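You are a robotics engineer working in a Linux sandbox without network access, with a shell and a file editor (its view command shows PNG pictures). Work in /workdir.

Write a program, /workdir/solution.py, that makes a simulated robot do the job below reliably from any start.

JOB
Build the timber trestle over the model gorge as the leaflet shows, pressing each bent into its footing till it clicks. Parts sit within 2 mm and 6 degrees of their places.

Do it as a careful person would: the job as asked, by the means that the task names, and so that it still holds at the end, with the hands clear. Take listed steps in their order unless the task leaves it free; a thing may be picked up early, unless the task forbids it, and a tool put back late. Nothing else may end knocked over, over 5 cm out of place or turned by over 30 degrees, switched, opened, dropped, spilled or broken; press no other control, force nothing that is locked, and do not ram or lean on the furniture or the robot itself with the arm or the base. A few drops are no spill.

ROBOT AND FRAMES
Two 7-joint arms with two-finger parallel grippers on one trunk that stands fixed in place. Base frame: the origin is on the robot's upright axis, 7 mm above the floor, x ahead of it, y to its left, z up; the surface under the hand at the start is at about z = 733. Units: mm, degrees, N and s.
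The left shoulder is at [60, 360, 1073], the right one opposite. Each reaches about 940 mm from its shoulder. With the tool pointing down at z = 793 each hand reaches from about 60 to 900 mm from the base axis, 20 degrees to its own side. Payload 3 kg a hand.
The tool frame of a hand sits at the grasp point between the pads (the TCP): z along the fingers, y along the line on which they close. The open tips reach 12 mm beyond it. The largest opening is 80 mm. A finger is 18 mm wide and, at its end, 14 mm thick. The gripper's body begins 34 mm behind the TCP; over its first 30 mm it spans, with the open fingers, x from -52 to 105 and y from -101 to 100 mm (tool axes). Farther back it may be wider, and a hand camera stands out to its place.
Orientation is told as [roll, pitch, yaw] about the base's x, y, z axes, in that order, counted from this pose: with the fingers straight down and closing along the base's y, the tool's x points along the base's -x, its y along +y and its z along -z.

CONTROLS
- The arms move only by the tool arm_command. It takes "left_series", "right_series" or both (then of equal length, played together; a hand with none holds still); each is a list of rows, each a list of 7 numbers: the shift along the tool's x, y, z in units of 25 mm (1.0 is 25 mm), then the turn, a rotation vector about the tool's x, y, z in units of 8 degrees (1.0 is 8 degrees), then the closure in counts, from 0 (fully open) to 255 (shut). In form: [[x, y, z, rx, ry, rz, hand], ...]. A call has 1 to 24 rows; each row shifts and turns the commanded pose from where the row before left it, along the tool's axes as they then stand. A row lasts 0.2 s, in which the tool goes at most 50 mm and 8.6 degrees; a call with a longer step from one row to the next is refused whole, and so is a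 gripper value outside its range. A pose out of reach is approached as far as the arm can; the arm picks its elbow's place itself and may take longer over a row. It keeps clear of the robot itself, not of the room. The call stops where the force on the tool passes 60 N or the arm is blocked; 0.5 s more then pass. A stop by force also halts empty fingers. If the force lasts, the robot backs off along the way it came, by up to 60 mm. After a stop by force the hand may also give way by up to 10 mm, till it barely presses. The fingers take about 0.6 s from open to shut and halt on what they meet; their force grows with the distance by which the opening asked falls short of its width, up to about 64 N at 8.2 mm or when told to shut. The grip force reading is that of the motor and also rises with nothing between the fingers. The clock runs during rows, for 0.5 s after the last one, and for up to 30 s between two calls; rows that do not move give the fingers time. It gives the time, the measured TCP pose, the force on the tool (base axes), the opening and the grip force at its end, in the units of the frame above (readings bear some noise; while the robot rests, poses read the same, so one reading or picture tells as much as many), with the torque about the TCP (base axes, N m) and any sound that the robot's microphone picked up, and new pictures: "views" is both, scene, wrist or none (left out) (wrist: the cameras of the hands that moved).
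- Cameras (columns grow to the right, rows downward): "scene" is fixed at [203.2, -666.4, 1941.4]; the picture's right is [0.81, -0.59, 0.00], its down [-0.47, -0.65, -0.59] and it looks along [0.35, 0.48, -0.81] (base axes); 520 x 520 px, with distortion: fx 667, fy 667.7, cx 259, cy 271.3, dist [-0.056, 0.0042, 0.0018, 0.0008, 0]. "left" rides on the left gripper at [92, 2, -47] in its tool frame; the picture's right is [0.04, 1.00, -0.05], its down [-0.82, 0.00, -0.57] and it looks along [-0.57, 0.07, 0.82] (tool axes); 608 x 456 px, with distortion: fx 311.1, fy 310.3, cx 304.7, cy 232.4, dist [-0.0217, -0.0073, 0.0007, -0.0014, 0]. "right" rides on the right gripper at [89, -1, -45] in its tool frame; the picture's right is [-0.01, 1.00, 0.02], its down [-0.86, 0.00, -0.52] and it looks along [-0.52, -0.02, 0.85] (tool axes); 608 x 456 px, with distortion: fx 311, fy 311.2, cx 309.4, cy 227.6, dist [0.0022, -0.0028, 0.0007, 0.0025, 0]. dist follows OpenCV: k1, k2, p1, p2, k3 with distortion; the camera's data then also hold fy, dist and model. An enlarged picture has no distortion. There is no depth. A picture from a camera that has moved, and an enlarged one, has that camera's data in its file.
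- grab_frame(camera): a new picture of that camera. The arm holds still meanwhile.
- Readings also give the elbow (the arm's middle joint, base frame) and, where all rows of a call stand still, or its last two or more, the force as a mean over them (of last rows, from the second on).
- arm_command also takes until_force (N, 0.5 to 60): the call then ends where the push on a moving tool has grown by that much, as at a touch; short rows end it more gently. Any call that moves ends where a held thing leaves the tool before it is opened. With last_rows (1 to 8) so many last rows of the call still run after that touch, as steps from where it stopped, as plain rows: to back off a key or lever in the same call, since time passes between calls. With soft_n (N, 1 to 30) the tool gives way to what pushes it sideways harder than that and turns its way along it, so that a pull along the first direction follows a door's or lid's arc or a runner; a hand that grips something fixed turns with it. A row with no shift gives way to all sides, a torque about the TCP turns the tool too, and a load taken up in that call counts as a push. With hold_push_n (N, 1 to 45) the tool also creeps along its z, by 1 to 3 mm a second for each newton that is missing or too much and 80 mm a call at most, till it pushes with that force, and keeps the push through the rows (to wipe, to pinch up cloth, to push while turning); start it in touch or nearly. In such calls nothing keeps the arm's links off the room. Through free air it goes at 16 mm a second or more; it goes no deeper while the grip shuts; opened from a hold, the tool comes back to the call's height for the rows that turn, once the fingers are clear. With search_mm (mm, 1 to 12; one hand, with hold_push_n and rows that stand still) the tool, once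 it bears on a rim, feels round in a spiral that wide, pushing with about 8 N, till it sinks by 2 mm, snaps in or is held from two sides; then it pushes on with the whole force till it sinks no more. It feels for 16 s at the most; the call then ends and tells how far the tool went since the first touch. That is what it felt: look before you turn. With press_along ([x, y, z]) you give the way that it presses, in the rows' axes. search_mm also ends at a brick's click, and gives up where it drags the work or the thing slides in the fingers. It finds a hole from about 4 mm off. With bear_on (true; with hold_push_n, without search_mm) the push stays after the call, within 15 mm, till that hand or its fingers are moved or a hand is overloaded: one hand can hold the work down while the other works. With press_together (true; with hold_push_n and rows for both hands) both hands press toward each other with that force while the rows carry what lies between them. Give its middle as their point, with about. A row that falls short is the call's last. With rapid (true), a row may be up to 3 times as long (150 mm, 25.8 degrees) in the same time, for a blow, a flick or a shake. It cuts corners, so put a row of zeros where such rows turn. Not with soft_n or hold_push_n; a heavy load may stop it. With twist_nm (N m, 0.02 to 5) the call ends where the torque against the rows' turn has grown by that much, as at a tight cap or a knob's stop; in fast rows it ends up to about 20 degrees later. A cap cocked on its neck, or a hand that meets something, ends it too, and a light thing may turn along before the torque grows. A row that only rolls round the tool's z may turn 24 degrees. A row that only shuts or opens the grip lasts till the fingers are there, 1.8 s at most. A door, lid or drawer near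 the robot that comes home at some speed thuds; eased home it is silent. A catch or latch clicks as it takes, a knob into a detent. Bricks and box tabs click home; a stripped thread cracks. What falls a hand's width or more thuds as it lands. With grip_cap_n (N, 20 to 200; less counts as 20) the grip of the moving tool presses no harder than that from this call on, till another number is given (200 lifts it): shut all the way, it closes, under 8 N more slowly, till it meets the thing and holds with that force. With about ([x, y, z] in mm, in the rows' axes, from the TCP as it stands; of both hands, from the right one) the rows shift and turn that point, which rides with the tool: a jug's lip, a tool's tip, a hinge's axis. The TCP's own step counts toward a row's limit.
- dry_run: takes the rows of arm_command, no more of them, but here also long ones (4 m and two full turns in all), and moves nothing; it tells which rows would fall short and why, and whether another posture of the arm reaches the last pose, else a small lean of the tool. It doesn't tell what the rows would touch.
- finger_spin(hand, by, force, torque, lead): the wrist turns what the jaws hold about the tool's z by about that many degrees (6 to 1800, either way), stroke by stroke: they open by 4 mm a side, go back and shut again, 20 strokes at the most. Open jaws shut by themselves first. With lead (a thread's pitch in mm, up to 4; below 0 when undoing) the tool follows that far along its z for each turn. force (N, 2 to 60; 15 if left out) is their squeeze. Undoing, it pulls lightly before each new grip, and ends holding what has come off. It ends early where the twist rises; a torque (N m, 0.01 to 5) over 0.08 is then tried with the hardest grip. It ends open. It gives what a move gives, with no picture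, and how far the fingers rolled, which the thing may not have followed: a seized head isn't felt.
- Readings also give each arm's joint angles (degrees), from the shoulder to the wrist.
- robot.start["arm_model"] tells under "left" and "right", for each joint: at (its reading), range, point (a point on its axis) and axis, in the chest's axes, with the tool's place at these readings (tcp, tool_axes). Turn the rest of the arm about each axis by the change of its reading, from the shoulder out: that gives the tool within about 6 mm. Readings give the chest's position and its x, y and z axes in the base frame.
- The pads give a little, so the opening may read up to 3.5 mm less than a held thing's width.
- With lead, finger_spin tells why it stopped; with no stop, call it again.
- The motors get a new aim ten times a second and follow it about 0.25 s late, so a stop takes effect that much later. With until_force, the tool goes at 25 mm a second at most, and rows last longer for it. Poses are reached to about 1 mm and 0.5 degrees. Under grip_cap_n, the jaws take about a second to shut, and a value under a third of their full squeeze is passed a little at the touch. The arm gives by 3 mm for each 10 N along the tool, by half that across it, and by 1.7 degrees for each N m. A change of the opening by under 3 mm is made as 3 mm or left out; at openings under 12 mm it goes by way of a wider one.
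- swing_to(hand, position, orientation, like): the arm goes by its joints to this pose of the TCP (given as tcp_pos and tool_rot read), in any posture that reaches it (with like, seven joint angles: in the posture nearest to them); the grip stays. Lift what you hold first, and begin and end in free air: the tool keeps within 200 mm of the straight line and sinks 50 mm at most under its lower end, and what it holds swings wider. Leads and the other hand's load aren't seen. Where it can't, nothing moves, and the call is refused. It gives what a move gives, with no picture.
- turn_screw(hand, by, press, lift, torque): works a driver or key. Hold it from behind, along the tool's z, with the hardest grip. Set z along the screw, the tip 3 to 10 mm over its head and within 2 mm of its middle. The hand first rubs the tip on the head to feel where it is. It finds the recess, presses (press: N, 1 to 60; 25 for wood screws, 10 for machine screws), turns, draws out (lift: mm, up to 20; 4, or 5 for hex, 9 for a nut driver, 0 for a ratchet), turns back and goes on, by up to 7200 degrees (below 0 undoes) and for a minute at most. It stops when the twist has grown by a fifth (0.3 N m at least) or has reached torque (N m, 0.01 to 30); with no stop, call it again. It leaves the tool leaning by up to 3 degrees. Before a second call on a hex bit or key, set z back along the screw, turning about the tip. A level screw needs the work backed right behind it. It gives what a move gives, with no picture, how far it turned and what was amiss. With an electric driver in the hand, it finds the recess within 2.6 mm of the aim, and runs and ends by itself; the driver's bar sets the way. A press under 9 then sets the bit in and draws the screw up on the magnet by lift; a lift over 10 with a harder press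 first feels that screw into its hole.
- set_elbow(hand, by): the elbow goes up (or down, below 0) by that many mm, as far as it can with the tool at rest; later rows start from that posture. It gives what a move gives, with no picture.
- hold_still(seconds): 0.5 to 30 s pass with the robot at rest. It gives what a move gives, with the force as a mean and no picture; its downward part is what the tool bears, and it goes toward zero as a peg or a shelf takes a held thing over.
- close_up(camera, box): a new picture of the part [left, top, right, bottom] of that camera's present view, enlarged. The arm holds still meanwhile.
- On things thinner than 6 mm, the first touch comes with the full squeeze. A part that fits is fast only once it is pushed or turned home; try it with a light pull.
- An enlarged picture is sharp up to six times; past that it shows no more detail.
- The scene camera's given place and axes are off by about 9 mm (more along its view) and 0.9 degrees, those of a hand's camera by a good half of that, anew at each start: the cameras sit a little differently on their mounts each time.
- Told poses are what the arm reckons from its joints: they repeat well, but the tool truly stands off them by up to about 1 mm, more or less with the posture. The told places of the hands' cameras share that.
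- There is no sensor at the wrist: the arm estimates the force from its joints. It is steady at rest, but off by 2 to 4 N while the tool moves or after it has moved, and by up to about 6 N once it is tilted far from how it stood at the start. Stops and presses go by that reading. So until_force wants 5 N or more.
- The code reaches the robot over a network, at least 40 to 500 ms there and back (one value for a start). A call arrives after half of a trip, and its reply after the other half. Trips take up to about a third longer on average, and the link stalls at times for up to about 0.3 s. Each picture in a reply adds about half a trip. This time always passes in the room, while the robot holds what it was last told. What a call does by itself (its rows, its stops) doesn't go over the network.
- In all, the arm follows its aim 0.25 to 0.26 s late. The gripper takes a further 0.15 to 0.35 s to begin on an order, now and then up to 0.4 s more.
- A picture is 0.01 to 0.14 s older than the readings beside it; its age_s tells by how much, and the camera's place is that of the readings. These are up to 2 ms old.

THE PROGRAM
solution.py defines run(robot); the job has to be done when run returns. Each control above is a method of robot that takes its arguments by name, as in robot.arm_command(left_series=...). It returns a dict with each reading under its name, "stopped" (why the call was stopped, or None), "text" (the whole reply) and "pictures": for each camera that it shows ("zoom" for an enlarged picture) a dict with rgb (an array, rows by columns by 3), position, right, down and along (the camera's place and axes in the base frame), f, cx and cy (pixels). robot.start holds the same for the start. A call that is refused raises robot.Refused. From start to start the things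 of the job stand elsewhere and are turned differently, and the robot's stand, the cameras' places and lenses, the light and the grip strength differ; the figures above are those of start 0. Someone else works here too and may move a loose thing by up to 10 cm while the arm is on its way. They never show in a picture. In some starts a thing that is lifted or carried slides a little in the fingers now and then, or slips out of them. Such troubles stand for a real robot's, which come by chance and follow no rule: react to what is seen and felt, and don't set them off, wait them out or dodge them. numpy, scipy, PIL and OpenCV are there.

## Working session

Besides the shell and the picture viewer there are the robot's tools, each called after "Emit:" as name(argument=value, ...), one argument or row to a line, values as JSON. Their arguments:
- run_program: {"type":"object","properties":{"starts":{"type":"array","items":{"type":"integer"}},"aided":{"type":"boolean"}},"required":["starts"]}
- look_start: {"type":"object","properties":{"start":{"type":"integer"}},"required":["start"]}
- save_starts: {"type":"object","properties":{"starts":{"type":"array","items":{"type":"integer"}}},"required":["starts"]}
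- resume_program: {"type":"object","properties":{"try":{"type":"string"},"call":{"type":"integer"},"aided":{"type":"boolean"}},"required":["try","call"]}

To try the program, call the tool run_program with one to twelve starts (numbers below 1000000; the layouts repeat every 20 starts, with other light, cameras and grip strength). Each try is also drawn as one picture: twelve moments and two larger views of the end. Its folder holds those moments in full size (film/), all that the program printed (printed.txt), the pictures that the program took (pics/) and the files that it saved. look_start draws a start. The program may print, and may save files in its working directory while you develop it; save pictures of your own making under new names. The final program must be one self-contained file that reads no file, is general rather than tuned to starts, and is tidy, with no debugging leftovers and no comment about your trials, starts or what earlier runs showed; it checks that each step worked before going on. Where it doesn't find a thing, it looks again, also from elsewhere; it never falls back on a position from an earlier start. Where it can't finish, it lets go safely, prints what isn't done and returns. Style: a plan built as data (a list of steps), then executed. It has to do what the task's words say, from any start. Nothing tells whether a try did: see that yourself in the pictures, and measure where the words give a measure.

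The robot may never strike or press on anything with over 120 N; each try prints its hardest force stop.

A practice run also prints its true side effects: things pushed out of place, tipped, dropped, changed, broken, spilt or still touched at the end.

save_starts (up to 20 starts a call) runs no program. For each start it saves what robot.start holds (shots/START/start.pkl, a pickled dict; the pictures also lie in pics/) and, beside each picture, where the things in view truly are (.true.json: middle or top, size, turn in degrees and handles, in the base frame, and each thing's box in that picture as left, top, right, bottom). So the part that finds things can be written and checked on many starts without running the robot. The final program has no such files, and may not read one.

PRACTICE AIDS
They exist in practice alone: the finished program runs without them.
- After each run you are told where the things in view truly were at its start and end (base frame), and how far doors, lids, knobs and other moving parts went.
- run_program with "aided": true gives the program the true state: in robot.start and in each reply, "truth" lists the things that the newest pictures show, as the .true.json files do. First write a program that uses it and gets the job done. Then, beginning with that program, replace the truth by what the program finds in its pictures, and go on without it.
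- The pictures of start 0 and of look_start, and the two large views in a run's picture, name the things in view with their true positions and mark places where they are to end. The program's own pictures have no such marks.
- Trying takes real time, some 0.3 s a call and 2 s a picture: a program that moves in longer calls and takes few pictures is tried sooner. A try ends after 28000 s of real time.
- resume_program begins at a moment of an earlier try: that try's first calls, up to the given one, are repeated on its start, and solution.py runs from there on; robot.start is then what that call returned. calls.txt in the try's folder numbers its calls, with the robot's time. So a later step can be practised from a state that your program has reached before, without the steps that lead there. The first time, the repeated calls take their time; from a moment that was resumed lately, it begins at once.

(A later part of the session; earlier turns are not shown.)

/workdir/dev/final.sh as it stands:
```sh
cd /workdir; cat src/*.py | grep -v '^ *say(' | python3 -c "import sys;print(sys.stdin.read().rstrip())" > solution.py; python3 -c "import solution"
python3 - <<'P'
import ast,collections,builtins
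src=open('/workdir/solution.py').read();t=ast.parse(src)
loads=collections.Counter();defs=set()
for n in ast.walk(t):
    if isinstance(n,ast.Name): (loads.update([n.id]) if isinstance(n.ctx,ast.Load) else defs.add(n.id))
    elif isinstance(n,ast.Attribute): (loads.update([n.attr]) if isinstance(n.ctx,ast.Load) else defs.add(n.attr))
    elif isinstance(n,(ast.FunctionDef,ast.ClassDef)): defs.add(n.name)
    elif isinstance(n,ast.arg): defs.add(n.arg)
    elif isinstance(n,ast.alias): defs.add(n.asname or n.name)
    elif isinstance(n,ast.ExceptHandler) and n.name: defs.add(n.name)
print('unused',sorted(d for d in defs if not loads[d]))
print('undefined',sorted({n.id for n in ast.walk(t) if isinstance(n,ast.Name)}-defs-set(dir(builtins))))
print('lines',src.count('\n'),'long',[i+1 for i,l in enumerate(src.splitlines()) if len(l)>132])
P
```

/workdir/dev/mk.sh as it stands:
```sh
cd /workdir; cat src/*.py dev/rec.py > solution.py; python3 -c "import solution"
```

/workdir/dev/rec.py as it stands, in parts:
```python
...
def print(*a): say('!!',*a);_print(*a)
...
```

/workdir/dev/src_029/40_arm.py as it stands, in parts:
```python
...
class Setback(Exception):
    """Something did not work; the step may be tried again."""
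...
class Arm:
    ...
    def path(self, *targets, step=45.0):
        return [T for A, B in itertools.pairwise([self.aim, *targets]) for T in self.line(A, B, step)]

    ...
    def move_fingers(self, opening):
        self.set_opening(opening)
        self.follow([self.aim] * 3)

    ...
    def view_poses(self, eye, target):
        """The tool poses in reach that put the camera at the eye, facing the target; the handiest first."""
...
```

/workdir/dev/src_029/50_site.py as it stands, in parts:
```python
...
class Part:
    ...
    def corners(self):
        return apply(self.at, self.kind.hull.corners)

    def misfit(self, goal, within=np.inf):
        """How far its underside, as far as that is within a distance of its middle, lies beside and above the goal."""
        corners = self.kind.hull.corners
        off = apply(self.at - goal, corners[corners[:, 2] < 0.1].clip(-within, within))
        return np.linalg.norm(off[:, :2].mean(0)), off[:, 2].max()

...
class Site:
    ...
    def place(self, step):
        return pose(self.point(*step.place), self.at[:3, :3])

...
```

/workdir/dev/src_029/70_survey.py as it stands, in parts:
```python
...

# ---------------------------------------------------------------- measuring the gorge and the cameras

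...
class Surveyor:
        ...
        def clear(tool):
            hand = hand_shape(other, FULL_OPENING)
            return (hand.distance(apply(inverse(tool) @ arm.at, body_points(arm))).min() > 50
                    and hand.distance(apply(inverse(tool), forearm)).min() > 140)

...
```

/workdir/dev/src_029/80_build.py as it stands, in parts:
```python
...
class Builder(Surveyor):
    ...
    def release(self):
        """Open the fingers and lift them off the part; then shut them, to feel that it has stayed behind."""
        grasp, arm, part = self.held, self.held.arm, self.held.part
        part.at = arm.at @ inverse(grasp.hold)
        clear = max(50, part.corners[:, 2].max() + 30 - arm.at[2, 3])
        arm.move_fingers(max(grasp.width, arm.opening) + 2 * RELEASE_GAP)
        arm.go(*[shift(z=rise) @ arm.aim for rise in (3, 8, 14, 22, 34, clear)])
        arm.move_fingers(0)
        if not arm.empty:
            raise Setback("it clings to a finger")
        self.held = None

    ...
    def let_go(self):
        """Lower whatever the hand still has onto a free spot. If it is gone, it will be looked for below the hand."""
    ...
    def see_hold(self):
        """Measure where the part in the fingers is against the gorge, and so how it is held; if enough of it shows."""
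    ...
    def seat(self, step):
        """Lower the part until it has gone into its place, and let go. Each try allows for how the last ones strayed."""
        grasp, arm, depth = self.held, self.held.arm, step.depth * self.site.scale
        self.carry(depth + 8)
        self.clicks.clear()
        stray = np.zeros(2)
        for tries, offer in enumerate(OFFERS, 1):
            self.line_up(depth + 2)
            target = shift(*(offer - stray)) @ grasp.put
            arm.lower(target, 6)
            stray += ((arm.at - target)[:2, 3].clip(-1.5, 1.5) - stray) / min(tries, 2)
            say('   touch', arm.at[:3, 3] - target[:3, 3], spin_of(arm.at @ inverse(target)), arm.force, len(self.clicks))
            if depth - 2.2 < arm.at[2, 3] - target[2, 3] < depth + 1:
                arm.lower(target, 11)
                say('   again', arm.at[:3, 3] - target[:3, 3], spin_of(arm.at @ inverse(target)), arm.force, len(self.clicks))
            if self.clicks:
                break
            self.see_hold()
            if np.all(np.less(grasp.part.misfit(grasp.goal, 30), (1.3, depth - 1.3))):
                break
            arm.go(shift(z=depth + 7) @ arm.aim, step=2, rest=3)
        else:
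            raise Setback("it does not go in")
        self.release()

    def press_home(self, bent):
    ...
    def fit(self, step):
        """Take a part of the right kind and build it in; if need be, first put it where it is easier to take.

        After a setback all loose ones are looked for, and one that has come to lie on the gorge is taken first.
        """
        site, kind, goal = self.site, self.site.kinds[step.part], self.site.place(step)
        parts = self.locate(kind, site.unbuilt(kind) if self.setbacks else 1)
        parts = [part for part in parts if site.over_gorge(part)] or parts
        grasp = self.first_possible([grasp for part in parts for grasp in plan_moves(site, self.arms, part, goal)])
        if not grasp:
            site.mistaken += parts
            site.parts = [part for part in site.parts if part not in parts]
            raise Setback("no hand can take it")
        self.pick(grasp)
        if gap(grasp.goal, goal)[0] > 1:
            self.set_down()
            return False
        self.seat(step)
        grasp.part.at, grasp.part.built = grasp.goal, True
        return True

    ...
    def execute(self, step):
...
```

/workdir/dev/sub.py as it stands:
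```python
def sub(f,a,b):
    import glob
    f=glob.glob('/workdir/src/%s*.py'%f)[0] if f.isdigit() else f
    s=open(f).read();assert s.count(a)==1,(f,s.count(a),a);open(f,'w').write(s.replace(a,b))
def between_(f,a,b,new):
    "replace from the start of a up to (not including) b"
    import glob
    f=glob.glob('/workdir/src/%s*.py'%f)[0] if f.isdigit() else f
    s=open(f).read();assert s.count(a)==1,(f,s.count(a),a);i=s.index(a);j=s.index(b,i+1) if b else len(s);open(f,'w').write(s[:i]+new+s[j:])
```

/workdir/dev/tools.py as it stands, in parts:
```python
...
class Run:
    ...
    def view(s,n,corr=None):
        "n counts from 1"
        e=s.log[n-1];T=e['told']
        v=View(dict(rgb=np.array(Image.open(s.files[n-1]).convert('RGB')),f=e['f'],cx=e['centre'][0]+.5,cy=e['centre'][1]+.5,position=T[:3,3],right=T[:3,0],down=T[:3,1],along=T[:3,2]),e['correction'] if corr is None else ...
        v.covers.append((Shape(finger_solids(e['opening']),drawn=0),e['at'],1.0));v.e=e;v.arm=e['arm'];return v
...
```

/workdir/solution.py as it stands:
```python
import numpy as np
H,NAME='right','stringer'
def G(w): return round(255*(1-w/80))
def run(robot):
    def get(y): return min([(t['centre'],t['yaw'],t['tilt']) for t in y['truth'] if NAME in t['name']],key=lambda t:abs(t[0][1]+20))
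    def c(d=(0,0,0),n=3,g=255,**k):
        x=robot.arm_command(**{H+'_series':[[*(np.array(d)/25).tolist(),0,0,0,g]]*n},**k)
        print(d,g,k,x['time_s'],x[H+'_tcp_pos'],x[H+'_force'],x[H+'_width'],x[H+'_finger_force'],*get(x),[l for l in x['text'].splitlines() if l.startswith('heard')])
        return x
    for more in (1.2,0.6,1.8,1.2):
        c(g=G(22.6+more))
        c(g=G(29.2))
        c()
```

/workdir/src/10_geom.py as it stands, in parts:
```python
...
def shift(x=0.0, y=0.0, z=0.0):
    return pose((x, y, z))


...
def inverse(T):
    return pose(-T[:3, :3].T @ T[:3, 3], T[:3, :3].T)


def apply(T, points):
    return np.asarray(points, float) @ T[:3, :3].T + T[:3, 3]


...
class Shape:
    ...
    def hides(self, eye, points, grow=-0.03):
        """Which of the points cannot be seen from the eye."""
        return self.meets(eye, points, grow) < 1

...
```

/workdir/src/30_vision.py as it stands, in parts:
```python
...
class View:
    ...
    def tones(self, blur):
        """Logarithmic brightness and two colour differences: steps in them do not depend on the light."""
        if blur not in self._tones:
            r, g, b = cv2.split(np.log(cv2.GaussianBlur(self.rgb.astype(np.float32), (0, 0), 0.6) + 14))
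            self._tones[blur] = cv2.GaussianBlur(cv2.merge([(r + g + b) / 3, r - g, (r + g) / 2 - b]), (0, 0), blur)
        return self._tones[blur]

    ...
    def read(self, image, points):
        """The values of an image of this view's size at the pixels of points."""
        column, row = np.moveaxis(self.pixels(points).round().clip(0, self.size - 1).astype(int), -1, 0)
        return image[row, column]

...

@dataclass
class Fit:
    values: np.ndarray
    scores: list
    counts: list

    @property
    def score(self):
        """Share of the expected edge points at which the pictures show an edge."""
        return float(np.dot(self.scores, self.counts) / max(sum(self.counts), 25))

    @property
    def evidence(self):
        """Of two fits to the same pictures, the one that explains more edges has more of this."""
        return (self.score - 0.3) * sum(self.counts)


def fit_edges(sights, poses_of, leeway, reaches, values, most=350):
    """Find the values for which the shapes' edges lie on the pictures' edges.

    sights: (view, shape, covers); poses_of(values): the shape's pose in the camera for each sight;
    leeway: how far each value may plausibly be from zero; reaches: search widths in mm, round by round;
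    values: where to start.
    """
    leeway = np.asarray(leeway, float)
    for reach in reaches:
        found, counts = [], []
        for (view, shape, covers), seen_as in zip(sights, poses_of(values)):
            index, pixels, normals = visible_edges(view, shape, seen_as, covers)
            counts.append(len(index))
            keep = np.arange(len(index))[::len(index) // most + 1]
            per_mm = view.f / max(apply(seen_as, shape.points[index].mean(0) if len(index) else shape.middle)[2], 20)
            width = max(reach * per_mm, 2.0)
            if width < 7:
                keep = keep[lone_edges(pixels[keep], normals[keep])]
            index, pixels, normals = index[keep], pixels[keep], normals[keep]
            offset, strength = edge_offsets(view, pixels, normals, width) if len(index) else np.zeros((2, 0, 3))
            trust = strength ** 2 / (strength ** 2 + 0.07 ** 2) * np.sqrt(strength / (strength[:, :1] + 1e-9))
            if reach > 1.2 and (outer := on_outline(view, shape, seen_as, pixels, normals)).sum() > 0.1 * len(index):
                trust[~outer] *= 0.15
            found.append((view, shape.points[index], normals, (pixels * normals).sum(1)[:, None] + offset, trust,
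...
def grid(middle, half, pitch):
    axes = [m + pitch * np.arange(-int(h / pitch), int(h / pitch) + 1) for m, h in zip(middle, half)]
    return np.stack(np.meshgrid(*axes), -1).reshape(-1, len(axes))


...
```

```bash
cd /workdir && python3 - <<'P'
exec(open('/workdir/dev/sub.py').read())
between_('70','@dataclass\nclass Step:','# ---------------------------------------------------------------- measuring','''@dataclass
class Step:
    """An action on a part whose place is given in the gorge's frame. There it sinks `depth` into a slot or over a peg.

    beside: the checks of the parts that it comes to lie on or against.
    """
    action: str
    part: str
    place: tuple
    depth: float
    beside: tuple = ()

    def __str__(self):
        y = round(self.place[1])
        return f"{self.action} the {self.part} {'on the left' if y > 0 else 'on the right' if y < 0 else 'in the middle'}"


def make_plan(barrels):
    """The leaflet's steps; barrels are the (x, y) at which its view from above shows them.

    Before them, loose parts that the growing trestle would shut in are moved clear. Each bent is pressed home. Each
    other part is checked, and so are its neighbours of the same kind. The stringers are set a hair apart.
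    """
    bents = [
        Step("fit", "tall bent", (0, 0, 12), 4.5),
        *[Step("fit", "medium bent", (0, y, 26), 4.5) for y in (-50, 50)],
        *[Step("fit", "short bent", (0, y, 46), 4.5) for y in (-100, 100)],
    ]
    layers = [
        [Step("fit", "abutment", (0, y, 66), 4.5) for y in (139, -139)],
        [Step("fit", "stringer", (0, y, 84), 3.5) for y in (100.1, -0.2, -100.3)],
        [track := Step("fit", "track", (0, 0, 93), 3.0)],
        [Step("fit", "platform", (x, y, 84), 3.5) for x, y in barrels],
    ]
    plan = [step for bent in bents for step in (bent, replace(bent, action="press"))]
    for below, layer in itertools.pairwise([[], *layers]):
        for k, fit in enumerate(layer):
            fit.beside = tuple(replace(other, action="check") for other in below + layer[:k]
                               if abs(other.place[1] - fit.place[1]) < 110)
            plan += [fit, replace(fit, action="check"), *(check for check in fit.beside if check.part == fit.part)]
    return [*[replace(layers[k][-1], action="clear") for k in (2, 0, 1, 3)], *plan, replace(track, action="check")]


''')
sub('80','''        """Open the fingers and lift them off the part; then shut them, to feel that it has stayed behind."""''',
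'''        """Ease the grip, open the fingers and lift them off; then shut them, to feel that the part has stayed behind."""''')
sub('80','''        arm.move_fingers(max(grasp.width, arm.opening) + 2 * RELEASE_GAP)
        arm.go(*[shift''','''        for opening in (arm.opening + 1.3, max(grasp.width, arm.opening) + 2 * RELEASE_GAP):
            arm.move_fingers(opening)
            say('     opened', round(opening, 1), arm.opening)
        arm.go(*[shift''')
sub('80','''        """Lower the part until it has gone into its place, and let go. Each try allows for how the last ones strayed."""''',
'''        """Lower the part into its place. Each try allows for how the last ones strayed. True if it has gone in."""''')
sub('80','''            if self.clicks:
                break
            self.see_hold()
            if np.all(np.less(grasp.part.misfit(grasp.goal, 30), (1.3, depth - 1.3))):
                break
            arm.go(shift(z=depth + 7) @ arm.aim, step=2, rest=3)
        else:
            raise Setback("it does not go in")
        self.release()
''','''            if self.clicks:
                return True
            self.see_hold()
            if np.all(np.less(grasp.part.misfit(grasp.goal, 30), (1.3, depth - 1.3))):
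                return True
            arm.go(shift(z=depth + 7) @ arm.aim, step=2, rest=3)
        return False
''')
sub('80','''        self.seat(step)
        grasp.part.at''','''        if not self.seat(step):
            self.let_go()
            for check in step.beside:
                self.execute(check)
            raise Setback("it does not go in")
        self.release()
        grasp.part.at''')
P
sh dev/final.sh; python3 - <<'P'
import sys;sys.path.insert(0,'/workdir')
import solution as s
for st in s.make_plan([(-29,50),(29,-50)]): print(st,'|',[str(b) for b in st.beside] if st.action=='fit' else '')
src=open('/workdir/solution.py').read().splitlines()
for l in src:
    if len(l)>132: print(l)
P
```

```text
unused ['_', '__str__', 'run']
undefined []
lines 2101 long [1148, 1531, 1742, 1753]
clear the track in the middle | 
clear the abutment on the right | 
clear the stringer on the right | 
clear the platform on the right | 
fit the tall bent in the middle | []
press the tall bent in the middle | 
fit the medium bent on the right | []
press the medium bent on the right | 
fit the medium bent on the left | []
press the medium bent on the left | 
fit the short bent on the right | []
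press the short bent on the right | 
fit the short bent on the left | []
press the short bent on the left | 
fit the abutment on the left | []
check the abutment on the left | 
fit the abutment on the right | []
check the abutment on the right | 
fit the stringer on the left | ['check the abutment on the left']
check the stringer on the left | 
fit the stringer in the middle | ['check the stringer on the left']
check the stringer in the middle | 
check the stringer on the left | 
fit the stringer on the right | ['check the abutment on the right', 'check the stringer in the middle']
check the stringer on the right | 
check the stringer in the middle | 
fit the track in the middle | ['check the stringer on the left', 'check the stringer in the middle', 'check the stringer on the right']
check the track in the middle | 
fit the platform on the left | ['check the track in the middle']
check the platform on the left | 
fit the platform on the right | ['check the track in the middle', 'check the platform on the left']
check the platform on the right | 
check the platform on the left | 
check the track in the middle | 
            if min(inside, part.corners[:, 2].min() - self.table) > -4 and min(fit.score, part.tint) > 0.4 and not any(map(part.overlaps, self.parts)):
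    red = np.array([[view.read(view.tones(2.0)[..., 1], apply(leaflet @ PLAN_VIEW, PLAN_SCALE * grid((x, y, 0), (6, 6, 0), 1))).max()
            hidden = np.any([cover.hides(apply(inverse(at), eye), apply(inverse(at), points), grow) for cover, at, grow in covers], 0)
        tools = (tool for way in ways for distance in (370, 420, 480) for tool in other.view_poses(middle + distance * way, middle)[:2])
```

```bash
cd /workdir && python3 - <<'P'
exec(open('/workdir/dev/sub.py').read())
sub('50','''            if min(inside, part.corners[:, 2].min() - self.table) > -4 and min(fit.score, part.tint) > 0.4 and not any(map(part.overlaps, self.parts)):
''','''            if (min(inside, part.corners[:, 2].min() - self.table) > -4 and min(fit.score, part.tint) > 0.4
                    and not any(map(part.overlaps, self.parts))):
''')
sub('70','''    red = np.array([[view.read(view.tones(2.0)[..., 1], apply(leaflet @ PLAN_VIEW, PLAN_SCALE * grid((x, y, 0), (6, 6, 0), 1))).max()
''','''    redness = view.tones(2.0)[..., 1]
    red = np.array([[view.read(redness, apply(leaflet @ PLAN_VIEW, PLAN_SCALE * grid((x, y, 0), (6, 6, 0), 1))).max()
''')
sub('70','''            hidden = np.any([cover.hides(apply(inverse(at), eye), apply(inverse(at), points), grow) for cover, at, grow in covers], 0)
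''','''            hidden = np.any([cover.hides(apply(inverse(at), eye), apply(inverse(at), points), grow)
                             for cover, at, grow in covers], 0)
''')
sub('70','''        tools = (tool for way in ways for distance in (370, 420, 480) for tool in other.view_poses(middle + distance * way, middle)[:2])
        for tool in tools:
''','''        eyes = [middle + distance * way for way in ways for distance in (370, 420, 480)]
        for tool in (tool for eye in eyes for tool in other.view_poses(eye, middle)[:2]):
''')
P
sh dev/final.sh; sh dev/mk.sh; rm -rf dev/src_045; cp -r src dev/src_045
```

```text
unused ['_', '__str__', 'run']
undefined []
lines 2104 long []
```

Emit:
run_program(
  starts=[100,101,102,103,104,105,106,107,108,109],
  aided=true,
)

```text
start 100: the program ran to its end; ended at 1284 s after 734 calls; force stops 0; side effects: none; picture: runs/045_start100/film.png
truly, at the start (base frame, mm): stone abutment middle [792.0, -232.0, 755.0], turned -142.0 degrees; fire barrel platform middle [490.0, -77.0, 742.0], turned -86.0 degrees; stone abutment middle [872.0, -280.0, 742.0], turned -152.0 degrees; fire barrel platform middle [536.0, -210.0, 742.0], turned -104.0 degrees; stringer span middle [631.0, -225.0, 752.0], turned -84.0 degrees; stringer span middle [685.0, -220.0, 752.0], turned -84.0 degrees; stringer span middle [739.0, -215.0, 752.0], turned -84.0 degrees; bridge track middle [635.0, 5.0, 758.0], turned -84.0 degrees; short trestle bent middle [598.0, 295.0, 765.0], turned 85.0 degrees; medium trestle bent middle [712.0, 248.0, 775.0], turned 93.0 degrees; tall trestle bent middle [621.0, 201.0, 781.0], turned 93.0 degrees; medium trestle bent middle [713.0, 301.0, 775.0], turned 83.0 degrees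; short trestle bent middle [615.0, 228.0, 765.0], turned 96.0 degrees; model gorge middle [713.0, 13.0, 779.0], turned -84.0 degrees; trestle board middle [692.0, 11.0, 743.0], turned -84.0 degrees
truly, at the end (base frame, mm): stone abutment middle [700.0, 142.0, 816.0], turned -84.0 degrees; fire barrel platform middle [681.0, 57.0, 834.0], turned -85.0 degrees; stone abutment middle [726.0, -117.0, 816.0], turned -85.0 degrees; fire barrel platform middle [744.0, -31.0, 834.0], turned -85.0 degrees; stringer span middle [713.0, 12.0, 830.0], turned -84.0 degrees; stringer span middle [704.0, 105.0, 830.0], turned -84.0 degrees; stringer span middle [722.0, -81.0, 830.0], turned -85.0 degrees; bridge track middle [713.0, 12.0, 837.0], turned -84.0 degrees; short trestle bent middle [703.0, 106.0, 808.0], turned 96.0 degrees; medium trestle bent middle [708.0, 59.0, 799.0], turned 95.0 degrees; tall trestle bent middle [713.0, 13.0, 793.0], turned 96.0 degrees; medium trestle bent middle [717.0, -34.0, 799.0], turned 95.0 degrees; short trestle bent middle [722.0, -80.0, 808.0], turned 95.0 degrees
Setback (clear the track in the middle): stopped in row 6 (left hand): the held thing left the tool; the commanded pose is now the measured one.
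The trestle is built.

start 101: the program ran to its end; ended at 1234 s after 700 calls; force stops 0; side effects: none; picture: runs/045_start101/film.png
truly, at the start (base frame, mm): stone abutment middle [809.0, -165.0, 758.0], turned -51.0 degrees; fire barrel platform middle [543.0, -233.0, 745.0], turned 103.0 degrees; stone abutment middle [773.0, -325.0, 758.0], turned -164.0 degrees; fire barrel platform middle [566.0, 64.0, 759.0], turned 85.0 degrees; stringer span middle [601.0, -282.0, 755.0], turned -90.0 degrees; stringer span middle [658.0, -282.0, 755.0], turned -90.0 degrees; stringer span middle [716.0, -281.0, 755.0], turned -90.0 degrees; bridge track middle [627.0, -39.0, 762.0], turned -90.0 degrees; short trestle bent middle [608.0, 225.0, 770.0], turned 87.0 degrees; medium trestle bent middle [761.0, 179.0, 780.0], turned 93.0 degrees; tall trestle bent middle [612.0, 176.0, 787.0], turned 85.0 degrees; medium trestle bent middle [742.0, 232.0, 780.0], turned 90.0 degrees; short trestle bent middle [628.0, 199.0, 770.0], turned -90.0 degrees; model gorge middle [711.0, -38.0, 784.0], turned -90.0 degrees; trestle board middle [689.0, -38.0, 747.0], turned -90.0 degrees
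truly, at the end (base frame, mm): stone abutment middle [712.0, -176.0, 824.0], turned -89.0 degrees; fire barrel platform middle [682.0, 12.0, 842.0], turned 91.0 degrees; stone abutment middle [710.0, 100.0, 824.0], turned -90.0 degrees; fire barrel platform middle [740.0, -87.0, 842.0], turned 90.0 degrees; stringer span middle [710.0, 61.0, 839.0], turned -89.0 degrees; stringer span middle [711.0, -38.0, 839.0], turned -90.0 degrees; stringer span middle [712.0, -137.0, 839.0], turned -90.0 degrees; bridge track middle [711.0, -38.0, 846.0], turned -89.0 degrees; short trestle bent middle [711.0, -137.0, 816.0], turned 90.0 degrees; medium trestle bent middle [711.0, 11.0, 806.0], turned 90.0 degrees; tall trestle bent middle [711.0, -38.0, 799.0], turned 90.0 degrees; medium trestle bent middle [711.0, -88.0, 806.0], turned 91.0 degrees; short trestle bent middle [710.0, 61.0, 816.0], turned -90.0 degrees
The trestle is built.

start 102: the program ran to its end; ended at 1224 s after 705 calls; force stops 0; side effects: none; picture: runs/045_start102/film.png
truly, at the start (base frame, mm): stone abutment middle [708.0, -310.0, 765.0], turned -70.0 degrees; fire barrel platform middle [538.0, 122.0, 766.0], turned -153.0 degrees; stone abutment middle [808.0, -241.0, 751.0], turned -136.0 degrees; fire barrel platform middle [497.0, 1.0, 752.0], turned -9.0 degrees; stringer span middle [542.0, -247.0, 762.0], turned -93.0 degrees; stringer span middle [599.0, -249.0, 762.0], turned -93.0 degrees; stringer span middle [657.0, -252.0, 762.0], turned -93.0 degrees; bridge track middle [581.0, -6.0, 769.0], turned -93.0 degrees; short trestle bent middle [595.0, 275.0, 777.0], turned -92.0 degrees; medium trestle bent middle [706.0, 220.0, 786.0], turned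 87.0 degrees; tall trestle bent middle [599.0, 166.0, 793.0], turned 104.0 degrees; medium trestle bent middle [690.0, 256.0, 786.0], turned 78.0 degrees; short trestle bent middle [599.0, 246.0, 777.0], turned 87.0 degrees; model gorge middle [663.0, -10.0, 791.0], turned -93.0 degrees; trestle board middle [642.0, -9.0, 753.0], turned -93.0 degrees
truly, at the end (base frame, mm): stone abutment middle [669.0, 127.0, 830.0], turned -93.0 degrees; fire barrel platform middle [690.0, -61.0, 849.0], turned 177.0 degrees; stone abutment middle [657.0, -147.0, 830.0], turned -93.0 degrees; fire barrel platform middle [637.0, 40.0, 849.0], turned -3.0 degrees; stringer span middle [667.0, 89.0, 845.0], turned -92.0 degrees; stringer span middle [663.0, -10.0, 845.0], turned -93.0 degrees; stringer span middle [659.0, -109.0, 845.0], turned -93.0 degrees; bridge track middle [663.0, -10.0, 852.0], turned -92.0 degrees; short trestle bent middle [668.0, 88.0, 822.0], turned -92.0 degrees; medium trestle bent middle [665.0, 39.0, 812.0], turned 87.0 degrees; tall trestle bent middle [663.0, -10.0, 805.0], turned 87.0 degrees; medium trestle bent middle [661.0, -59.0, 812.0], turned 87.0 degrees; short trestle bent middle [659.0, -109.0, 822.0], turned 88.0 degrees
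The trestle is built.

start 103: the program ran to its end; ended at 1434 s after 793 calls; force stops 0; side effects: none; picture: runs/045_start103/film.png
truly, at the start (base frame, mm): stone abutment middle [735.0, -157.0, 762.0], turned 177.0 degrees; fire barrel platform middle [559.0, 205.0, 762.0], turned 55.0 degrees; stone abutment middle [788.0, -233.0, 749.0], turned -27.0 degrees; fire barrel platform middle [482.0, -263.0, 749.0], turned -34.0 degrees; stringer span middle [545.0, -289.0, 759.0], turned -93.0 degrees; stringer span middle [601.0, -293.0, 759.0], turned -93.0 degrees; stringer span middle [657.0, -296.0, 759.0], turned -93.0 degrees; bridge track middle [586.0, -55.0, 765.0], turned -93.0 degrees; short trestle bent middle [619.0, 206.0, 773.0], turned 82.0 degrees; medium trestle bent middle [715.0, 187.0, 782.0], turned 99.0 degrees; tall trestle bent middle [593.0, 153.0, 789.0], turned 95.0 degrees; medium trestle bent middle [698.0, 232.0, 782.0], turned 74.0 degrees; short trestle bent middle [602.0, 176.0, 773.0], turned 87.0 degrees; model gorge middle [667.0, -60.0, 787.0], turned -93.0 degrees; trestle board middle [646.0, -59.0, 750.0], turned -93.0 degrees
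truly, at the end (base frame, mm): stone abutment middle [676.0, 74.0, 825.0], turned 86.0 degrees; fire barrel platform middle [693.0, -109.0, 843.0], turned -4.0 degrees; stone abutment middle [660.0, -194.0, 825.0], turned -92.0 degrees; fire barrel platform middle [643.0, -10.0, 843.0], turned -4.0 degrees; stringer span middle [674.0, 37.0, 840.0], turned -94.0 degrees; stringer span middle [661.0, -156.0, 840.0], turned -94.0 degrees; stringer span middle [668.0, -60.0, 840.0], turned -94.0 degrees; bridge track middle [668.0, -59.0, 847.0], turned -94.0 degrees; short trestle bent middle [673.0, 37.0, 817.0], turned 87.0 degrees; medium trestle bent middle [670.0, -11.0, 808.0], turned 86.0 degrees; tall trestle bent middle [667.0, -60.0, 801.0], turned 86.0 degrees; medium trestle bent middle [665.0, -108.0, 808.0], turned 86.0 degrees; short trestle bent middle [662.0, -156.0, 817.0], turned 86.0 degrees
The trestle is built.

start 104: the program ran to its end; ended at 1402 s after 801 calls; force stops 0; side effects: none; picture: runs/045_start104/film.png
truly, at the start (base frame, mm): stone abutment middle [734.0, -268.0, 763.0], turned 29.0 degrees; fire barrel platform middle [579.0, 276.0, 748.0], turned 153.0 degrees; stone abutment middle [776.0, -255.0, 750.0], turned 7.0 degrees; fire barrel platform middle [527.0, 14.0, 763.0], turned 137.0 degrees; stringer span middle [537.0, -302.0, 760.0], turned -94.0 degrees; stringer span middle [593.0, -306.0, 760.0], turned -94.0 degrees; stringer span middle [648.0, -310.0, 760.0], turned -94.0 degrees; bridge track middle [581.0, -69.0, 766.0], turned -94.0 degrees; short trestle bent middle [604.0, 220.0, 774.0], turned 90.0 degrees; medium trestle bent middle [710.0, 148.0, 783.0], turned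 86.0 degrees; tall trestle bent middle [585.0, 98.0, 790.0], turned 94.0 degrees; medium trestle bent middle [709.0, 182.0, 783.0], turned 90.0 degrees; short trestle bent middle [600.0, 161.0, 774.0], turned 86.0 degrees; model gorge middle [662.0, -75.0, 788.0], turned -94.0 degrees; trestle board middle [641.0, -73.0, 751.0], turned -94.0 degrees
truly, at the end (base frame, mm): stone abutment middle [672.0, 58.0, 826.0], turned -95.0 degrees; fire barrel platform middle [687.0, -125.0, 844.0], turned -95.0 degrees; stone abutment middle [653.0, -208.0, 826.0], turned 86.0 degrees; fire barrel platform middle [638.0, -25.0, 844.0], turned 175.0 degrees; stringer span middle [669.0, 21.0, 840.0], turned -94.0 degrees; stringer span middle [662.0, -75.0, 840.0], turned -94.0 degrees; stringer span middle [655.0, -171.0, 840.0], turned -94.0 degrees; bridge track middle [662.0, -74.0, 847.0], turned -94.0 degrees; short trestle bent middle [669.0, 21.0, 818.0], turned 86.0 degrees; medium trestle bent middle [659.0, -123.0, 808.0], turned 86.0 degrees; tall trestle bent middle [662.0, -75.0, 802.0], turned 86.0 degrees; medium trestle bent middle [666.0, -27.0, 808.0], turned 86.0 degrees; short trestle bent middle [655.0, -171.0, 818.0], turned 86.0 degrees
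The trestle is built.

start 105: the program ran to its end; ended at 1342 s after 750 calls; force stops 0; side effects: none; picture: runs/045_start105/film.png
truly, at the start (base frame, mm): stone abutment middle [704.0, -316.0, 743.0], turned 20.0 degrees; fire barrel platform middle [590.0, 9.0, 757.0], turned 7.0 degrees; stone abutment middle [774.0, -273.0, 757.0], turned 15.0 degrees; fire barrel platform middle [596.0, 131.0, 757.0], turned -120.0 degrees; stringer span middle [586.0, -204.0, 754.0], turned -96.0 degrees; stringer span middle [643.0, -210.0, 754.0], turned -96.0 degrees; stringer span middle [699.0, -217.0, 754.0], turned -96.0 degrees; bridge track middle [640.0, 32.0, 760.0], turned -96.0 degrees; short trestle bent middle [664.0, 282.0, 768.0], turned 97.0 degrees; medium trestle bent middle [785.0, 232.0, 778.0], turned 86.0 degrees; tall trestle bent middle [663.0, 221.0, 785.0], turned 84.0 degrees; medium trestle bent middle [791.0, 277.0, 778.0], turned 77.0 degrees; short trestle bent middle [674.0, 250.0, 768.0], turned 77.0 degrees; model gorge middle [722.0, 23.0, 782.0], turned -96.0 degrees; instant glue bottle middle [551.0, 485.0, 792.0], turned -102.0 degrees; trestle board middle [700.0, 25.0, 745.0], turned -96.0 degrees
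truly, at the end (base frame, mm): stone abutment middle [706.0, -113.0, 821.0], turned 83.0 degrees; fire barrel platform middle [744.0, -30.0, 839.0], turned -96.0 degrees; stone abutment middle [736.0, 157.0, 821.0], turned 84.0 degrees; fire barrel platform middle [698.0, 74.0, 839.0], turned -97.0 degrees; stringer span middle [732.0, 120.0, 836.0], turned -96.0 degrees; stringer span middle [721.0, 22.0, 836.0], turned -97.0 degrees; stringer span middle [711.0, -75.0, 836.0], turned -96.0 degrees; bridge track middle [721.0, 23.0, 843.0], turned -96.0 degrees; short trestle bent middle [732.0, 119.0, 813.0], turned 83.0 degrees; medium trestle bent middle [716.0, -27.0, 803.0], turned 84.0 degrees; tall trestle bent middle [721.0, 22.0, 796.0], turned 83.0 degrees; medium trestle bent middle [726.0, 71.0, 803.0], turned 84.0 degrees; short trestle bent middle [710.0, -75.0, 813.0], turned 84.0 degrees; instant glue bottle middle [551.0, 485.0, 792.0], turned -102.0 degrees
Setback (clear the track in the middle): it slipped in the fingers.
Setback (fit the platform on the left): it has slid too far in the fingers.
The trestle is built.

start 106: the program ran to its end; ended at 1420 s after 780 calls; force stops 0; side effects: none; picture: runs/045_start106/film.png
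truly, at the start (base frame, mm): stone abutment middle [807.0, -339.0, 745.0], turned 160.0 degrees; stone abutment middle [837.0, -250.0, 758.0], turned 161.0 degrees; fire barrel platform middle [561.0, -212.0, 746.0], turned 45.0 degrees; stringer span middle [651.0, -218.0, 755.0], turned -86.0 degrees; stringer span middle [704.0, -214.0, 755.0], turned -86.0 degrees; stringer span middle [758.0, -210.0, 755.0], turned -86.0 degrees; bridge track middle [660.0, 10.0, 761.0], turned -86.0 degrees; short trestle bent middle [620.0, 289.0, 769.0], turned 83.0 degrees; medium trestle bent middle [753.0, 234.0, 778.0], turned 94.0 degrees; tall trestle bent middle [649.0, 190.0, 785.0], turned 94.0 degrees; medium trestle bent middle [747.0, 295.0, 778.0], turned 100.0 degrees; short trestle bent middle [646.0, 231.0, 769.0], turned 94.0 degrees; contact cleaner can middle [685.0, -489.0, 802.0], turned 151.0 degrees; model gorge middle [738.0, 15.0, 782.0], turned -86.0 degrees; trestle board middle [718.0, 14.0, 747.0], turned -86.0 degrees
truly, at the end (base frame, mm): stone abutment middle [746.0, -113.0, 819.0], turned 93.0 degrees; fire barrel platform middle [767.0, -29.0, 836.0], turned 94.0 degrees; stone abutment middle [729.0, 144.0, 819.0], turned 93.0 degrees; fire barrel platform middle [708.0, 60.0, 836.0], turned 94.0 degrees; stringer span middle [737.0, 15.0, 833.0], turned -86.0 degrees; stringer span middle [744.0, -77.0, 833.0], turned -86.0 degrees; stringer span middle [731.0, 108.0, 833.0], turned -86.0 degrees; bridge track middle [737.0, 15.0, 840.0], turned -86.0 degrees; short trestle bent middle [731.0, 108.0, 811.0], turned 93.0 degrees; medium trestle bent middle [740.0, -31.0, 802.0], turned 94.0 degrees; tall trestle bent middle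 [737.0, 15.0, 796.0], turned 94.0 degrees; medium trestle bent middle [734.0, 61.0, 802.0], turned 94.0 degrees; short trestle bent middle [744.0, -77.0, 811.0], turned 93.0 degrees; contact cleaner can middle [685.0, -489.0, 802.0], turned 151.0 degrees
Setback (check the stringer on the left): it does not sit right.
Setback (fit the platform on the right): it has slid too far in the fingers.
The trestle is built.

start 107: the program ran to its end; ended at 1348 s after 726 calls; force stops 0; side effects: none; picture: runs/045_start107/film.png
truly, at the start (base frame, mm): stone abutment middle [845.0, -279.0, 750.0], turned 130.0 degrees; fire barrel platform middle [650.0, 370.0, 751.0], turned -27.0 degrees; stone abutment middle [822.0, -73.0, 763.0], turned 123.0 degrees; fire barrel platform middle [567.0, 151.0, 751.0], turned 152.0 degrees; stringer span middle [657.0, -203.0, 761.0], turned -84.0 degrees; stringer span middle [711.0, -197.0, 761.0], turned -84.0 degrees; stringer span middle [765.0, -191.0, 761.0], turned -84.0 degrees; bridge track middle [658.0, 27.0, 766.0], turned -84.0 degrees; short trestle bent middle [613.0, 268.0, 774.0], turned 111.0 degrees; medium trestle bent middle [721.0, 267.0, 783.0], turned 104.0 degrees; tall trestle bent middle [637.0, 187.0, 790.0], turned 91.0 degrees; medium trestle bent middle [737.0, 302.0, 783.0], turned 96.0 degrees; short trestle bent middle [613.0, 233.0, 774.0], turned 93.0 degrees; rail cleaner bottle middle [732.0, 452.0, 818.0], turned -83.0 degrees; model gorge middle [736.0, 35.0, 788.0], turned -84.0 degrees; trestle board middle [715.0, 33.0, 752.0], turned -84.0 degrees
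truly, at the end (base frame, mm): stone abutment middle [721.0, 164.0, 825.0], turned 96.0 degrees; fire barrel platform middle [768.0, -8.0, 842.0], turned -84.0 degrees; stone abutment middle [750.0, -93.0, 825.0], turned 96.0 degrees; fire barrel platform middle [704.0, 79.0, 842.0], turned -174.0 degrees; stringer span middle [726.0, 128.0, 839.0], turned -83.0 degrees; stringer span middle [746.0, -57.0, 839.0], turned -83.0 degrees; stringer span middle [736.0, 35.0, 839.0], turned -84.0 degrees; bridge track middle [736.0, 35.0, 846.0], turned -84.0 degrees; short trestle bent middle [725.0, 128.0, 817.0], turned 96.0 degrees; medium trestle bent middle [741.0, -11.0, 808.0], turned 96.0 degrees; tall trestle bent middle [736.0, 36.0, 801.0], turned 96.0 degrees; medium trestle bent middle [731.0, 82.0, 808.0], turned 96.0 degrees; short trestle bent middle [746.0, -57.0, 817.0], turned 97.0 degrees
The trestle is built.

start 108: the program ran to its end; ended at 2624 s after 1144 calls; force stops 4, the hardest at 110 N; side effects: none; picture: runs/045_start108/film.png
truly, at the start (base frame, mm): stone abutment middle [817.0, -92.0, 756.0], turned 120.0 degrees; fire barrel platform middle [610.0, 225.0, 756.0], turned -142.0 degrees; stone abutment middle [847.0, -284.0, 744.0], turned -67.0 degrees; fire barrel platform middle [512.0, -67.0, 743.0], turned 104.0 degrees; stringer span middle [635.0, -197.0, 753.0], turned -89.0 degrees; stringer span middle [688.0, -196.0, 753.0], turned -89.0 degrees; stringer span middle [742.0, -196.0, 753.0], turned -89.0 degrees; bridge track middle [658.0, 30.0, 759.0], turned -89.0 degrees; short trestle bent middle [654.0, 310.0, 766.0], turned 87.0 degrees; medium trestle bent middle [769.0,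 265.0, 776.0], turned -96.0 degrees; tall trestle bent middle [662.0, 193.0, 782.0], turned 103.0 degrees; medium trestle bent middle [772.0, 309.0, 776.0], turned 91.0 degrees; short trestle bent middle [653.0, 274.0, 766.0], turned 78.0 degrees; model gorge middle [736.0, 31.0, 780.0], turned -89.0 degrees; instant glue bottle middle [829.0, -438.0, 793.0], turned -20.0 degrees; trestle board middle [716.0, 31.0, 745.0], turned -89.0 degrees
truly, at the end (base frame, mm): stone abutment middle [550.0, -128.0, 743.0], turned 91.0 degrees; fire barrel platform middle [606.0, 209.0, 756.0], turned -142.0 degrees; stone abutment middle [847.0, -285.0, 744.0], turned -82.0 degrees; fire barrel platform middle [530.0, -74.0, 743.0], turned 102.0 degrees; stringer span middle [633.0, -211.0, 753.0], turned -89.0 degrees; stringer span middle [686.0, -210.0, 753.0], turned -89.0 degrees; stringer span middle [740.0, -210.0, 753.0], turned -89.0 degrees; bridge track middle [540.0, 108.0, 738.0], turned -89.0 degrees; short trestle bent middle [397.0, 59.0, 738.0], turned 93.0 degrees; medium trestle bent middle [473.0, 46.0, 787.0], turned 89.0 degrees; tall trestle bent middle [472.0, 0.0, 780.0], turned -91.0 degrees; medium trestle bent middle [472.0, -46.0, 787.0], turned -91.0 degrees; short trestle bent middle [474.0, 93.0, 796.0], turned -91.0 degrees
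Setback (press the short bent on the left): stopped in row 2 (left hand): the force on the tool passed its limit at 110 N (the readings are from after the stop); the commanded pose is now the measured one.
Setback (press the short bent on the left): it does not sit right.
Setback (press the short bent on the left): it cannot be made out in the fingers.
Setback (press the short bent on the left): stopped in row 2 (left hand): the force on the tool passed its limit at 65 N (the readings are from after the stop); the commanded pose is now the measured one.
Setback (press the short bent on the left): stopped in row 2 (left hand): the force on the tool passed its limit at 65 N (the readings are from after the stop); the commanded pose is now the measured one.
Setback (press the short bent on the left): stopped in row 4 (left hand): the force on the tool passed its limit at 65 N (the readings are from after the stop); the commanded pose is now the measured one.
Setback (press the short bent on the left): the fingers met something.
Setback (press the short bent on the left): it cannot be made out in the fingers.
Setback (press the short bent on the left): it cannot be made out in the fingers.
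Setback (press the short bent on the left): it cannot be made out in the fingers.
Setback (press the short bent on the left): it cannot be made out in the fingers.
Setback (press the short bent on the left): it cannot be made out in the fingers.
Setback (press the short bent on the left): it cannot be made out in the fingers.
Setback (press the short bent on the left): it is no longer where it was.
Stopped: it was not possible to press the short bent on the left. Not done: press the short bent on the left; fit the abutment on the left; check the abutment on the left; fit the abutment on the right; check the abutment on the right; fit the stringer on the left; check the stringer on the left; fit the stringer in the middle; check the stringer in the middle; check the stringer on the left; fit the stringer on the right; check the stringer on the right; check the stringer in the middle; fit the track in the middle; check the track in the middle; fit the platform on the left; check the platform on the left; fit the platform on the right; check the platform on the right; check the platform on the left; check the track in the middle.

start 109: the program ran to its end; ended at 1204 s after 686 calls; force stops 0; side effects: none; picture: runs/045_start109/film.png
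truly, at the start (base frame, mm): stone abutment middle [781.0, -195.0, 759.0], turned 23.0 degrees; fire barrel platform middle [520.0, 227.0, 746.0], turned -108.0 degrees; stone abutment middle [822.0, -353.0, 746.0], turned 134.0 degrees; fire barrel platform middle [523.0, -87.0, 746.0], turned -103.0 degrees; stringer span middle [579.0, -299.0, 756.0], turned -91.0 degrees; stringer span middle [635.0, -300.0, 756.0], turned -91.0 degrees; stringer span middle [691.0, -301.0, 756.0], turned -91.0 degrees; bridge track middle [609.0, -63.0, 763.0], turned -91.0 degrees; short trestle bent middle [614.0, 212.0, 770.0], turned 89.0 degrees; medium trestle bent middle [724.0, 162.0, 780.0], turned 89.0 degrees; tall trestle bent middle [626.0, 106.0, 787.0], turned 94.0 degrees; medium trestle bent middle [731.0, 234.0, 780.0], turned 105.0 degrees; short trestle bent middle [613.0, 168.0, 770.0], turned 89.0 degrees; model gorge middle [690.0, -64.0, 784.0], turned -91.0 degrees; trestle board middle [669.0, -64.0, 748.0], turned -91.0 degrees
truly, at the end (base frame, mm): stone abutment middle [688.0, -198.0, 823.0], turned 90.0 degrees; fire barrel platform middle [662.0, -15.0, 841.0], turned -90.0 degrees; stone abutment middle [691.0, 70.0, 823.0], turned 89.0 degrees; fire barrel platform middle [717.0, -112.0, 841.0], turned -91.0 degrees; stringer span middle [690.0, 33.0, 837.0], turned -90.0 degrees; stringer span middle [689.0, -64.0, 837.0], turned -91.0 degrees; stringer span middle [688.0, -161.0, 837.0], turned -90.0 degrees; bridge track middle [689.0, -64.0, 844.0], turned -91.0 degrees; short trestle bent middle [690.0, 33.0, 815.0], turned 90.0 degrees; medium trestle bent middle [689.0, -112.0, 805.0], turned 90.0 degrees; tall trestle bent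 middle [690.0, -64.0, 799.0], turned 89.0 degrees; medium trestle bent middle [690.0, -16.0, 805.0], turned 90.0 degrees; short trestle bent middle [689.0, -160.0, 815.0], turned 90.0 degrees
The trestle is built.
```

```bash
cd /workdir; grep -n "STEP" runs/045_start108/log.txt | head -30; awk '/STEP fit the short bent on the left/{f=1} f{print; n++} n>60{exit}' runs/045_start108/log.txt | cut -c1-260
```

```text
4:[ 19  203] STEP clear the track in the middle
15:[ 23  283] STEP clear the abutment on the right
26:[ 30  363] STEP clear the stringer on the right
28:[ 33  387] STEP clear the platform on the right
31:[ 39  430] STEP fit the tall bent in the middle
52:[ 49  574] STEP press the tall bent in the middle
62:[ 49  598] STEP fit the medium bent on the right
95:[ 63  720] STEP press the medium bent on the right
106:[ 63  749] STEP fit the medium bent on the left
134:[ 74  853] STEP press the medium bent on the left
144:[ 74  877] STEP fit the short bent on the right
169:[ 83  936] STEP press the short bent on the right
179:[ 83  958] STEP fit the short bent on the left
204:[ 95 1079] STEP press the short bent on the left
[ 83  958] STEP fit the short bent on the left
[ 83  961]      unwind right [ 330. -469. 1068.] [ 13. -57. -31. 160. -27.  75.   2.] [-23. -49.   1. 161.   1.  68. -23.] None []
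[ 86  986]    found short[654, 310, 766]L0:0.70
[ 86  992]   GRASP short bent left 1  from [654. 310. 766.] 0 [ 0. -0. -3.] [-0.  0.  1.] 7 12 to [735. 123. 789.] 0
[ 87  996]    pregrasp 50 [ 0.09 -0.19  0.09 -0.1  -0.11 -0.09] 0.9
[ 87  997]      settle [ 0.55 -0.08  0.14] 0.23
[ 87 1000]    closed [-0.45  0.04 -0.04] 5.9 7.4 [ 0.9  1.4 -1.4]
[ 87 1006]    watcher [-211.73 -203.13  286.31] [ 30.66 -14.77  37.77]
[ 89 1010]      align [-0.24 -0.28 -0.44 -0.02  0.04  0.03] 0.63 1325
[ 89 1011]      align [-0.89 -0.42  0.12 -0.03 -0.01 -0.03] 0.77 1976
[ 89 1013]    in hand [-0.94  0.61 -0.95] [-0.59  0.36 -0.18] [0.44 0.81] [376, 236] off [ 0.28  0.11 15.31] [0.5  0.37 0.07]
[ 89 1016]      settle [-0.05 -0.31  0.06] 0.2
[ 91 1017]      align [-0.26 -0.33 -0.35  0.01 -0.01 -0.01] 0.58 1213
[ 91 1017]      align [-0.82 -0.47  0.4  -0.05 -0.02 -0.03] 0.74 1694
[ 91 1019]    in hand [ 0.31 -0.04  0.57] [-0.27 -0.64 -0.13] [0.51 0.71] [331, 239] off [-0.13 -0.51  5.47] [ 0.42 -0.62  0.19]
[ 91 1022]      settle [-0.27 -0.46 -0.11] 0.36
[ 93 1023]      align [-0.28 -0.36 -0.37  0.02 -0.01 -0.03] 0.6 1221
[ 93 1024]      align [-0.47 -0.49  0.26 -0.03 -0.01 -0.01] 0.72 1712
[ 93 1058]    in hand [ 0.38  0.07 -0.16] [ 0.12 -0.18  0.01] [0.54 0.7 ] [333, 240] off [-0.32 -0.61  6.23] [-0.07 -0.43 -0.31]
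[ 93 1062]    touch [-0.15  0.21  1.72] [-0.07  0.03 -0.01] [2.4 0.5 2.5] 0
[ 95 1065]      align [-0.26 -0.35 -0.38  0.01  0.01  0.  ] 0.62 1274
[ 95 1065]      align [-0.73 -0.3   0.56 -0.09 -0.07  0.04] 0.72 1761
[ 95 1068]    in hand [-0.48 -0.14  0.18] [ 0.16  0.15 -0.05] [0.5  0.64] [297, 223] off [-0.11 -0.13  1.45] [-0.23  0.11  0.08]
[ 95 1076]      opened 7.2 8.1
[ 95 1077]      opened 12.4 13.2
[ 95 1079] STEP press the short bent on the left
[ 95 1083]      settle [-0.03 -0.33 -0.14] 0.39
[ 95 1085]      press [ 0.67 -0.13  1.56] [1.5 2.2 2.2]
[ 95 1087]      press [0.07 0.67 1.16] [1.1 1.9 7.3]
[ 95 1088]      press [0.17 1.37 1.16] [ 0.8  1.5 11.5]
[ 95 1090]      press [0.27 1.77 0.96] [-0.1  1.  16.5]
[ 95 1092]      press [0.17 1.87 0.86] [-1.2  1.4 23. ]
[ 95 1093]      press [-0.63  3.37  0.46] [-1.   3.7 26.7]
[ 95 1095]      press [-0.63  4.27  0.26] [ 0.4  4.3 33. ]
[ 95 1097]      press [-0.33  6.17 -0.14] [ 0.6  7.2 38.1]
[ 95 1099]      press [-0.13  8.87 -0.84] [ 3.5  8.5 41.9]
[ 95 1100]      press [-0.03 12.87 -1.74] [ 1.1  9.7 47. ]
[ 95 1103]    ** MOVE left stopped in row 2 (left hand): the force on the tool passed its limit at 110 N (the readings are from after the stop); the commanded pose is now the measured one  [733.  141.2 826.4] [726.14 137.48 806.1 ] [0.   0.   0.62] [2.  1.  0.
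[ 95 1103] !! Setback (press the short bent on the left): stopped in row 2 (left hand): the force on the tool passed its limit at 110 N (the readings are from after the stop); the commanded pose is now the measured one.
[ 97 1114]    board [-1.19 -8.52 -0.   -0.    0.    0.99] 0.35
[ 97 1120]      settle [0.67 0.17 1.76] 0.63
[ 97 1121]      settle [ 0.17  0.07 -0.14] 0.15
[ 97 1126]      settle [-0.33 -0.23 -0.04] 0.15
[ 97 1133]    watcher [-211.82 -203.06  271.83] [ 30.66 -14.77  37.77]
[ 99 1137]      align [-0.55  0.22 -0.27 -0.   -0.01  0.01] 0.21 1409
[ 99 1137]      align [-0.02 -0.   -0.19 -0.02  0.    0.01] 0.13 1514
[ 99 1140]    CHECK [-0.27 -0.76 -0.01 -1.4   1.64 -1.25] [0.22 0.29] [1.47 0.64 2.49] 0.13
[ 99 1145]    watcher [-321.3  -171.13  301.83] [ 25.2  -22.59  23.91]
[101 1148]      align [-0.27  0.22 -0.24 -0.01  0.01  0.02] 0.22 1513
[101 1148]      align [ 0.35 -0.5   0.45  0.    0.    0.02] 0.13 1949
[101 1150]    CHECK [ 0.59  0.97 -0.57 -2.56 -0.98 -0.21] [0.28 0.18] [ 0.92 -0.08  2.75] 0.08
[101 1150] !! Setback (press the short bent on the left): it does not sit right.
[103 1164]    board [-2.46 -8.35 -0.   -0.    0.    0.42] 0.38
[106 1190]    found short[744, 64, 812]L75:0.45
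[109 1231]    found short[741, 43, 768]L8:0.52
[110 1246]      unwind left [ 328.  468. 1070.] [-57. -57.  31. 160.  27.  75. -46.] [-23. -49.   1. 161.   1.  68. -23.] None []
[112 1268]    found short[725, 18, 767]L76:0.47
[118 1334]    found track[540, 107, 737]L0:0.58 strin[633, -212, 752]L0:0.79 strin[686, -211, 752]L0:0.73 strin[740, -210, 752]L0:0.78 short[733, 17, 808]L1:0.66 platf[511, -67, 742]L1:0.65 platf[606, 209, 756]L0:0.61 abutm[538, -130, 743]L1:0.85 abutm[847, -2
[120 1360]      unwind right [ 330. -469. 1067.] [-64. -60.  36. 159.  32.  78. -52.] [-23. -49.   1. 161.   1.  68. -23.] None []
[121 1390]    found short[733, 17, 808]L0:0.58
[121 1400]   GRASP short bent left 18  from [733.  17. 808.] 0 [  0.  -0. -90.] [ -0.  -0. -89.] 31 12 to [735. 123. 789.] 0
```

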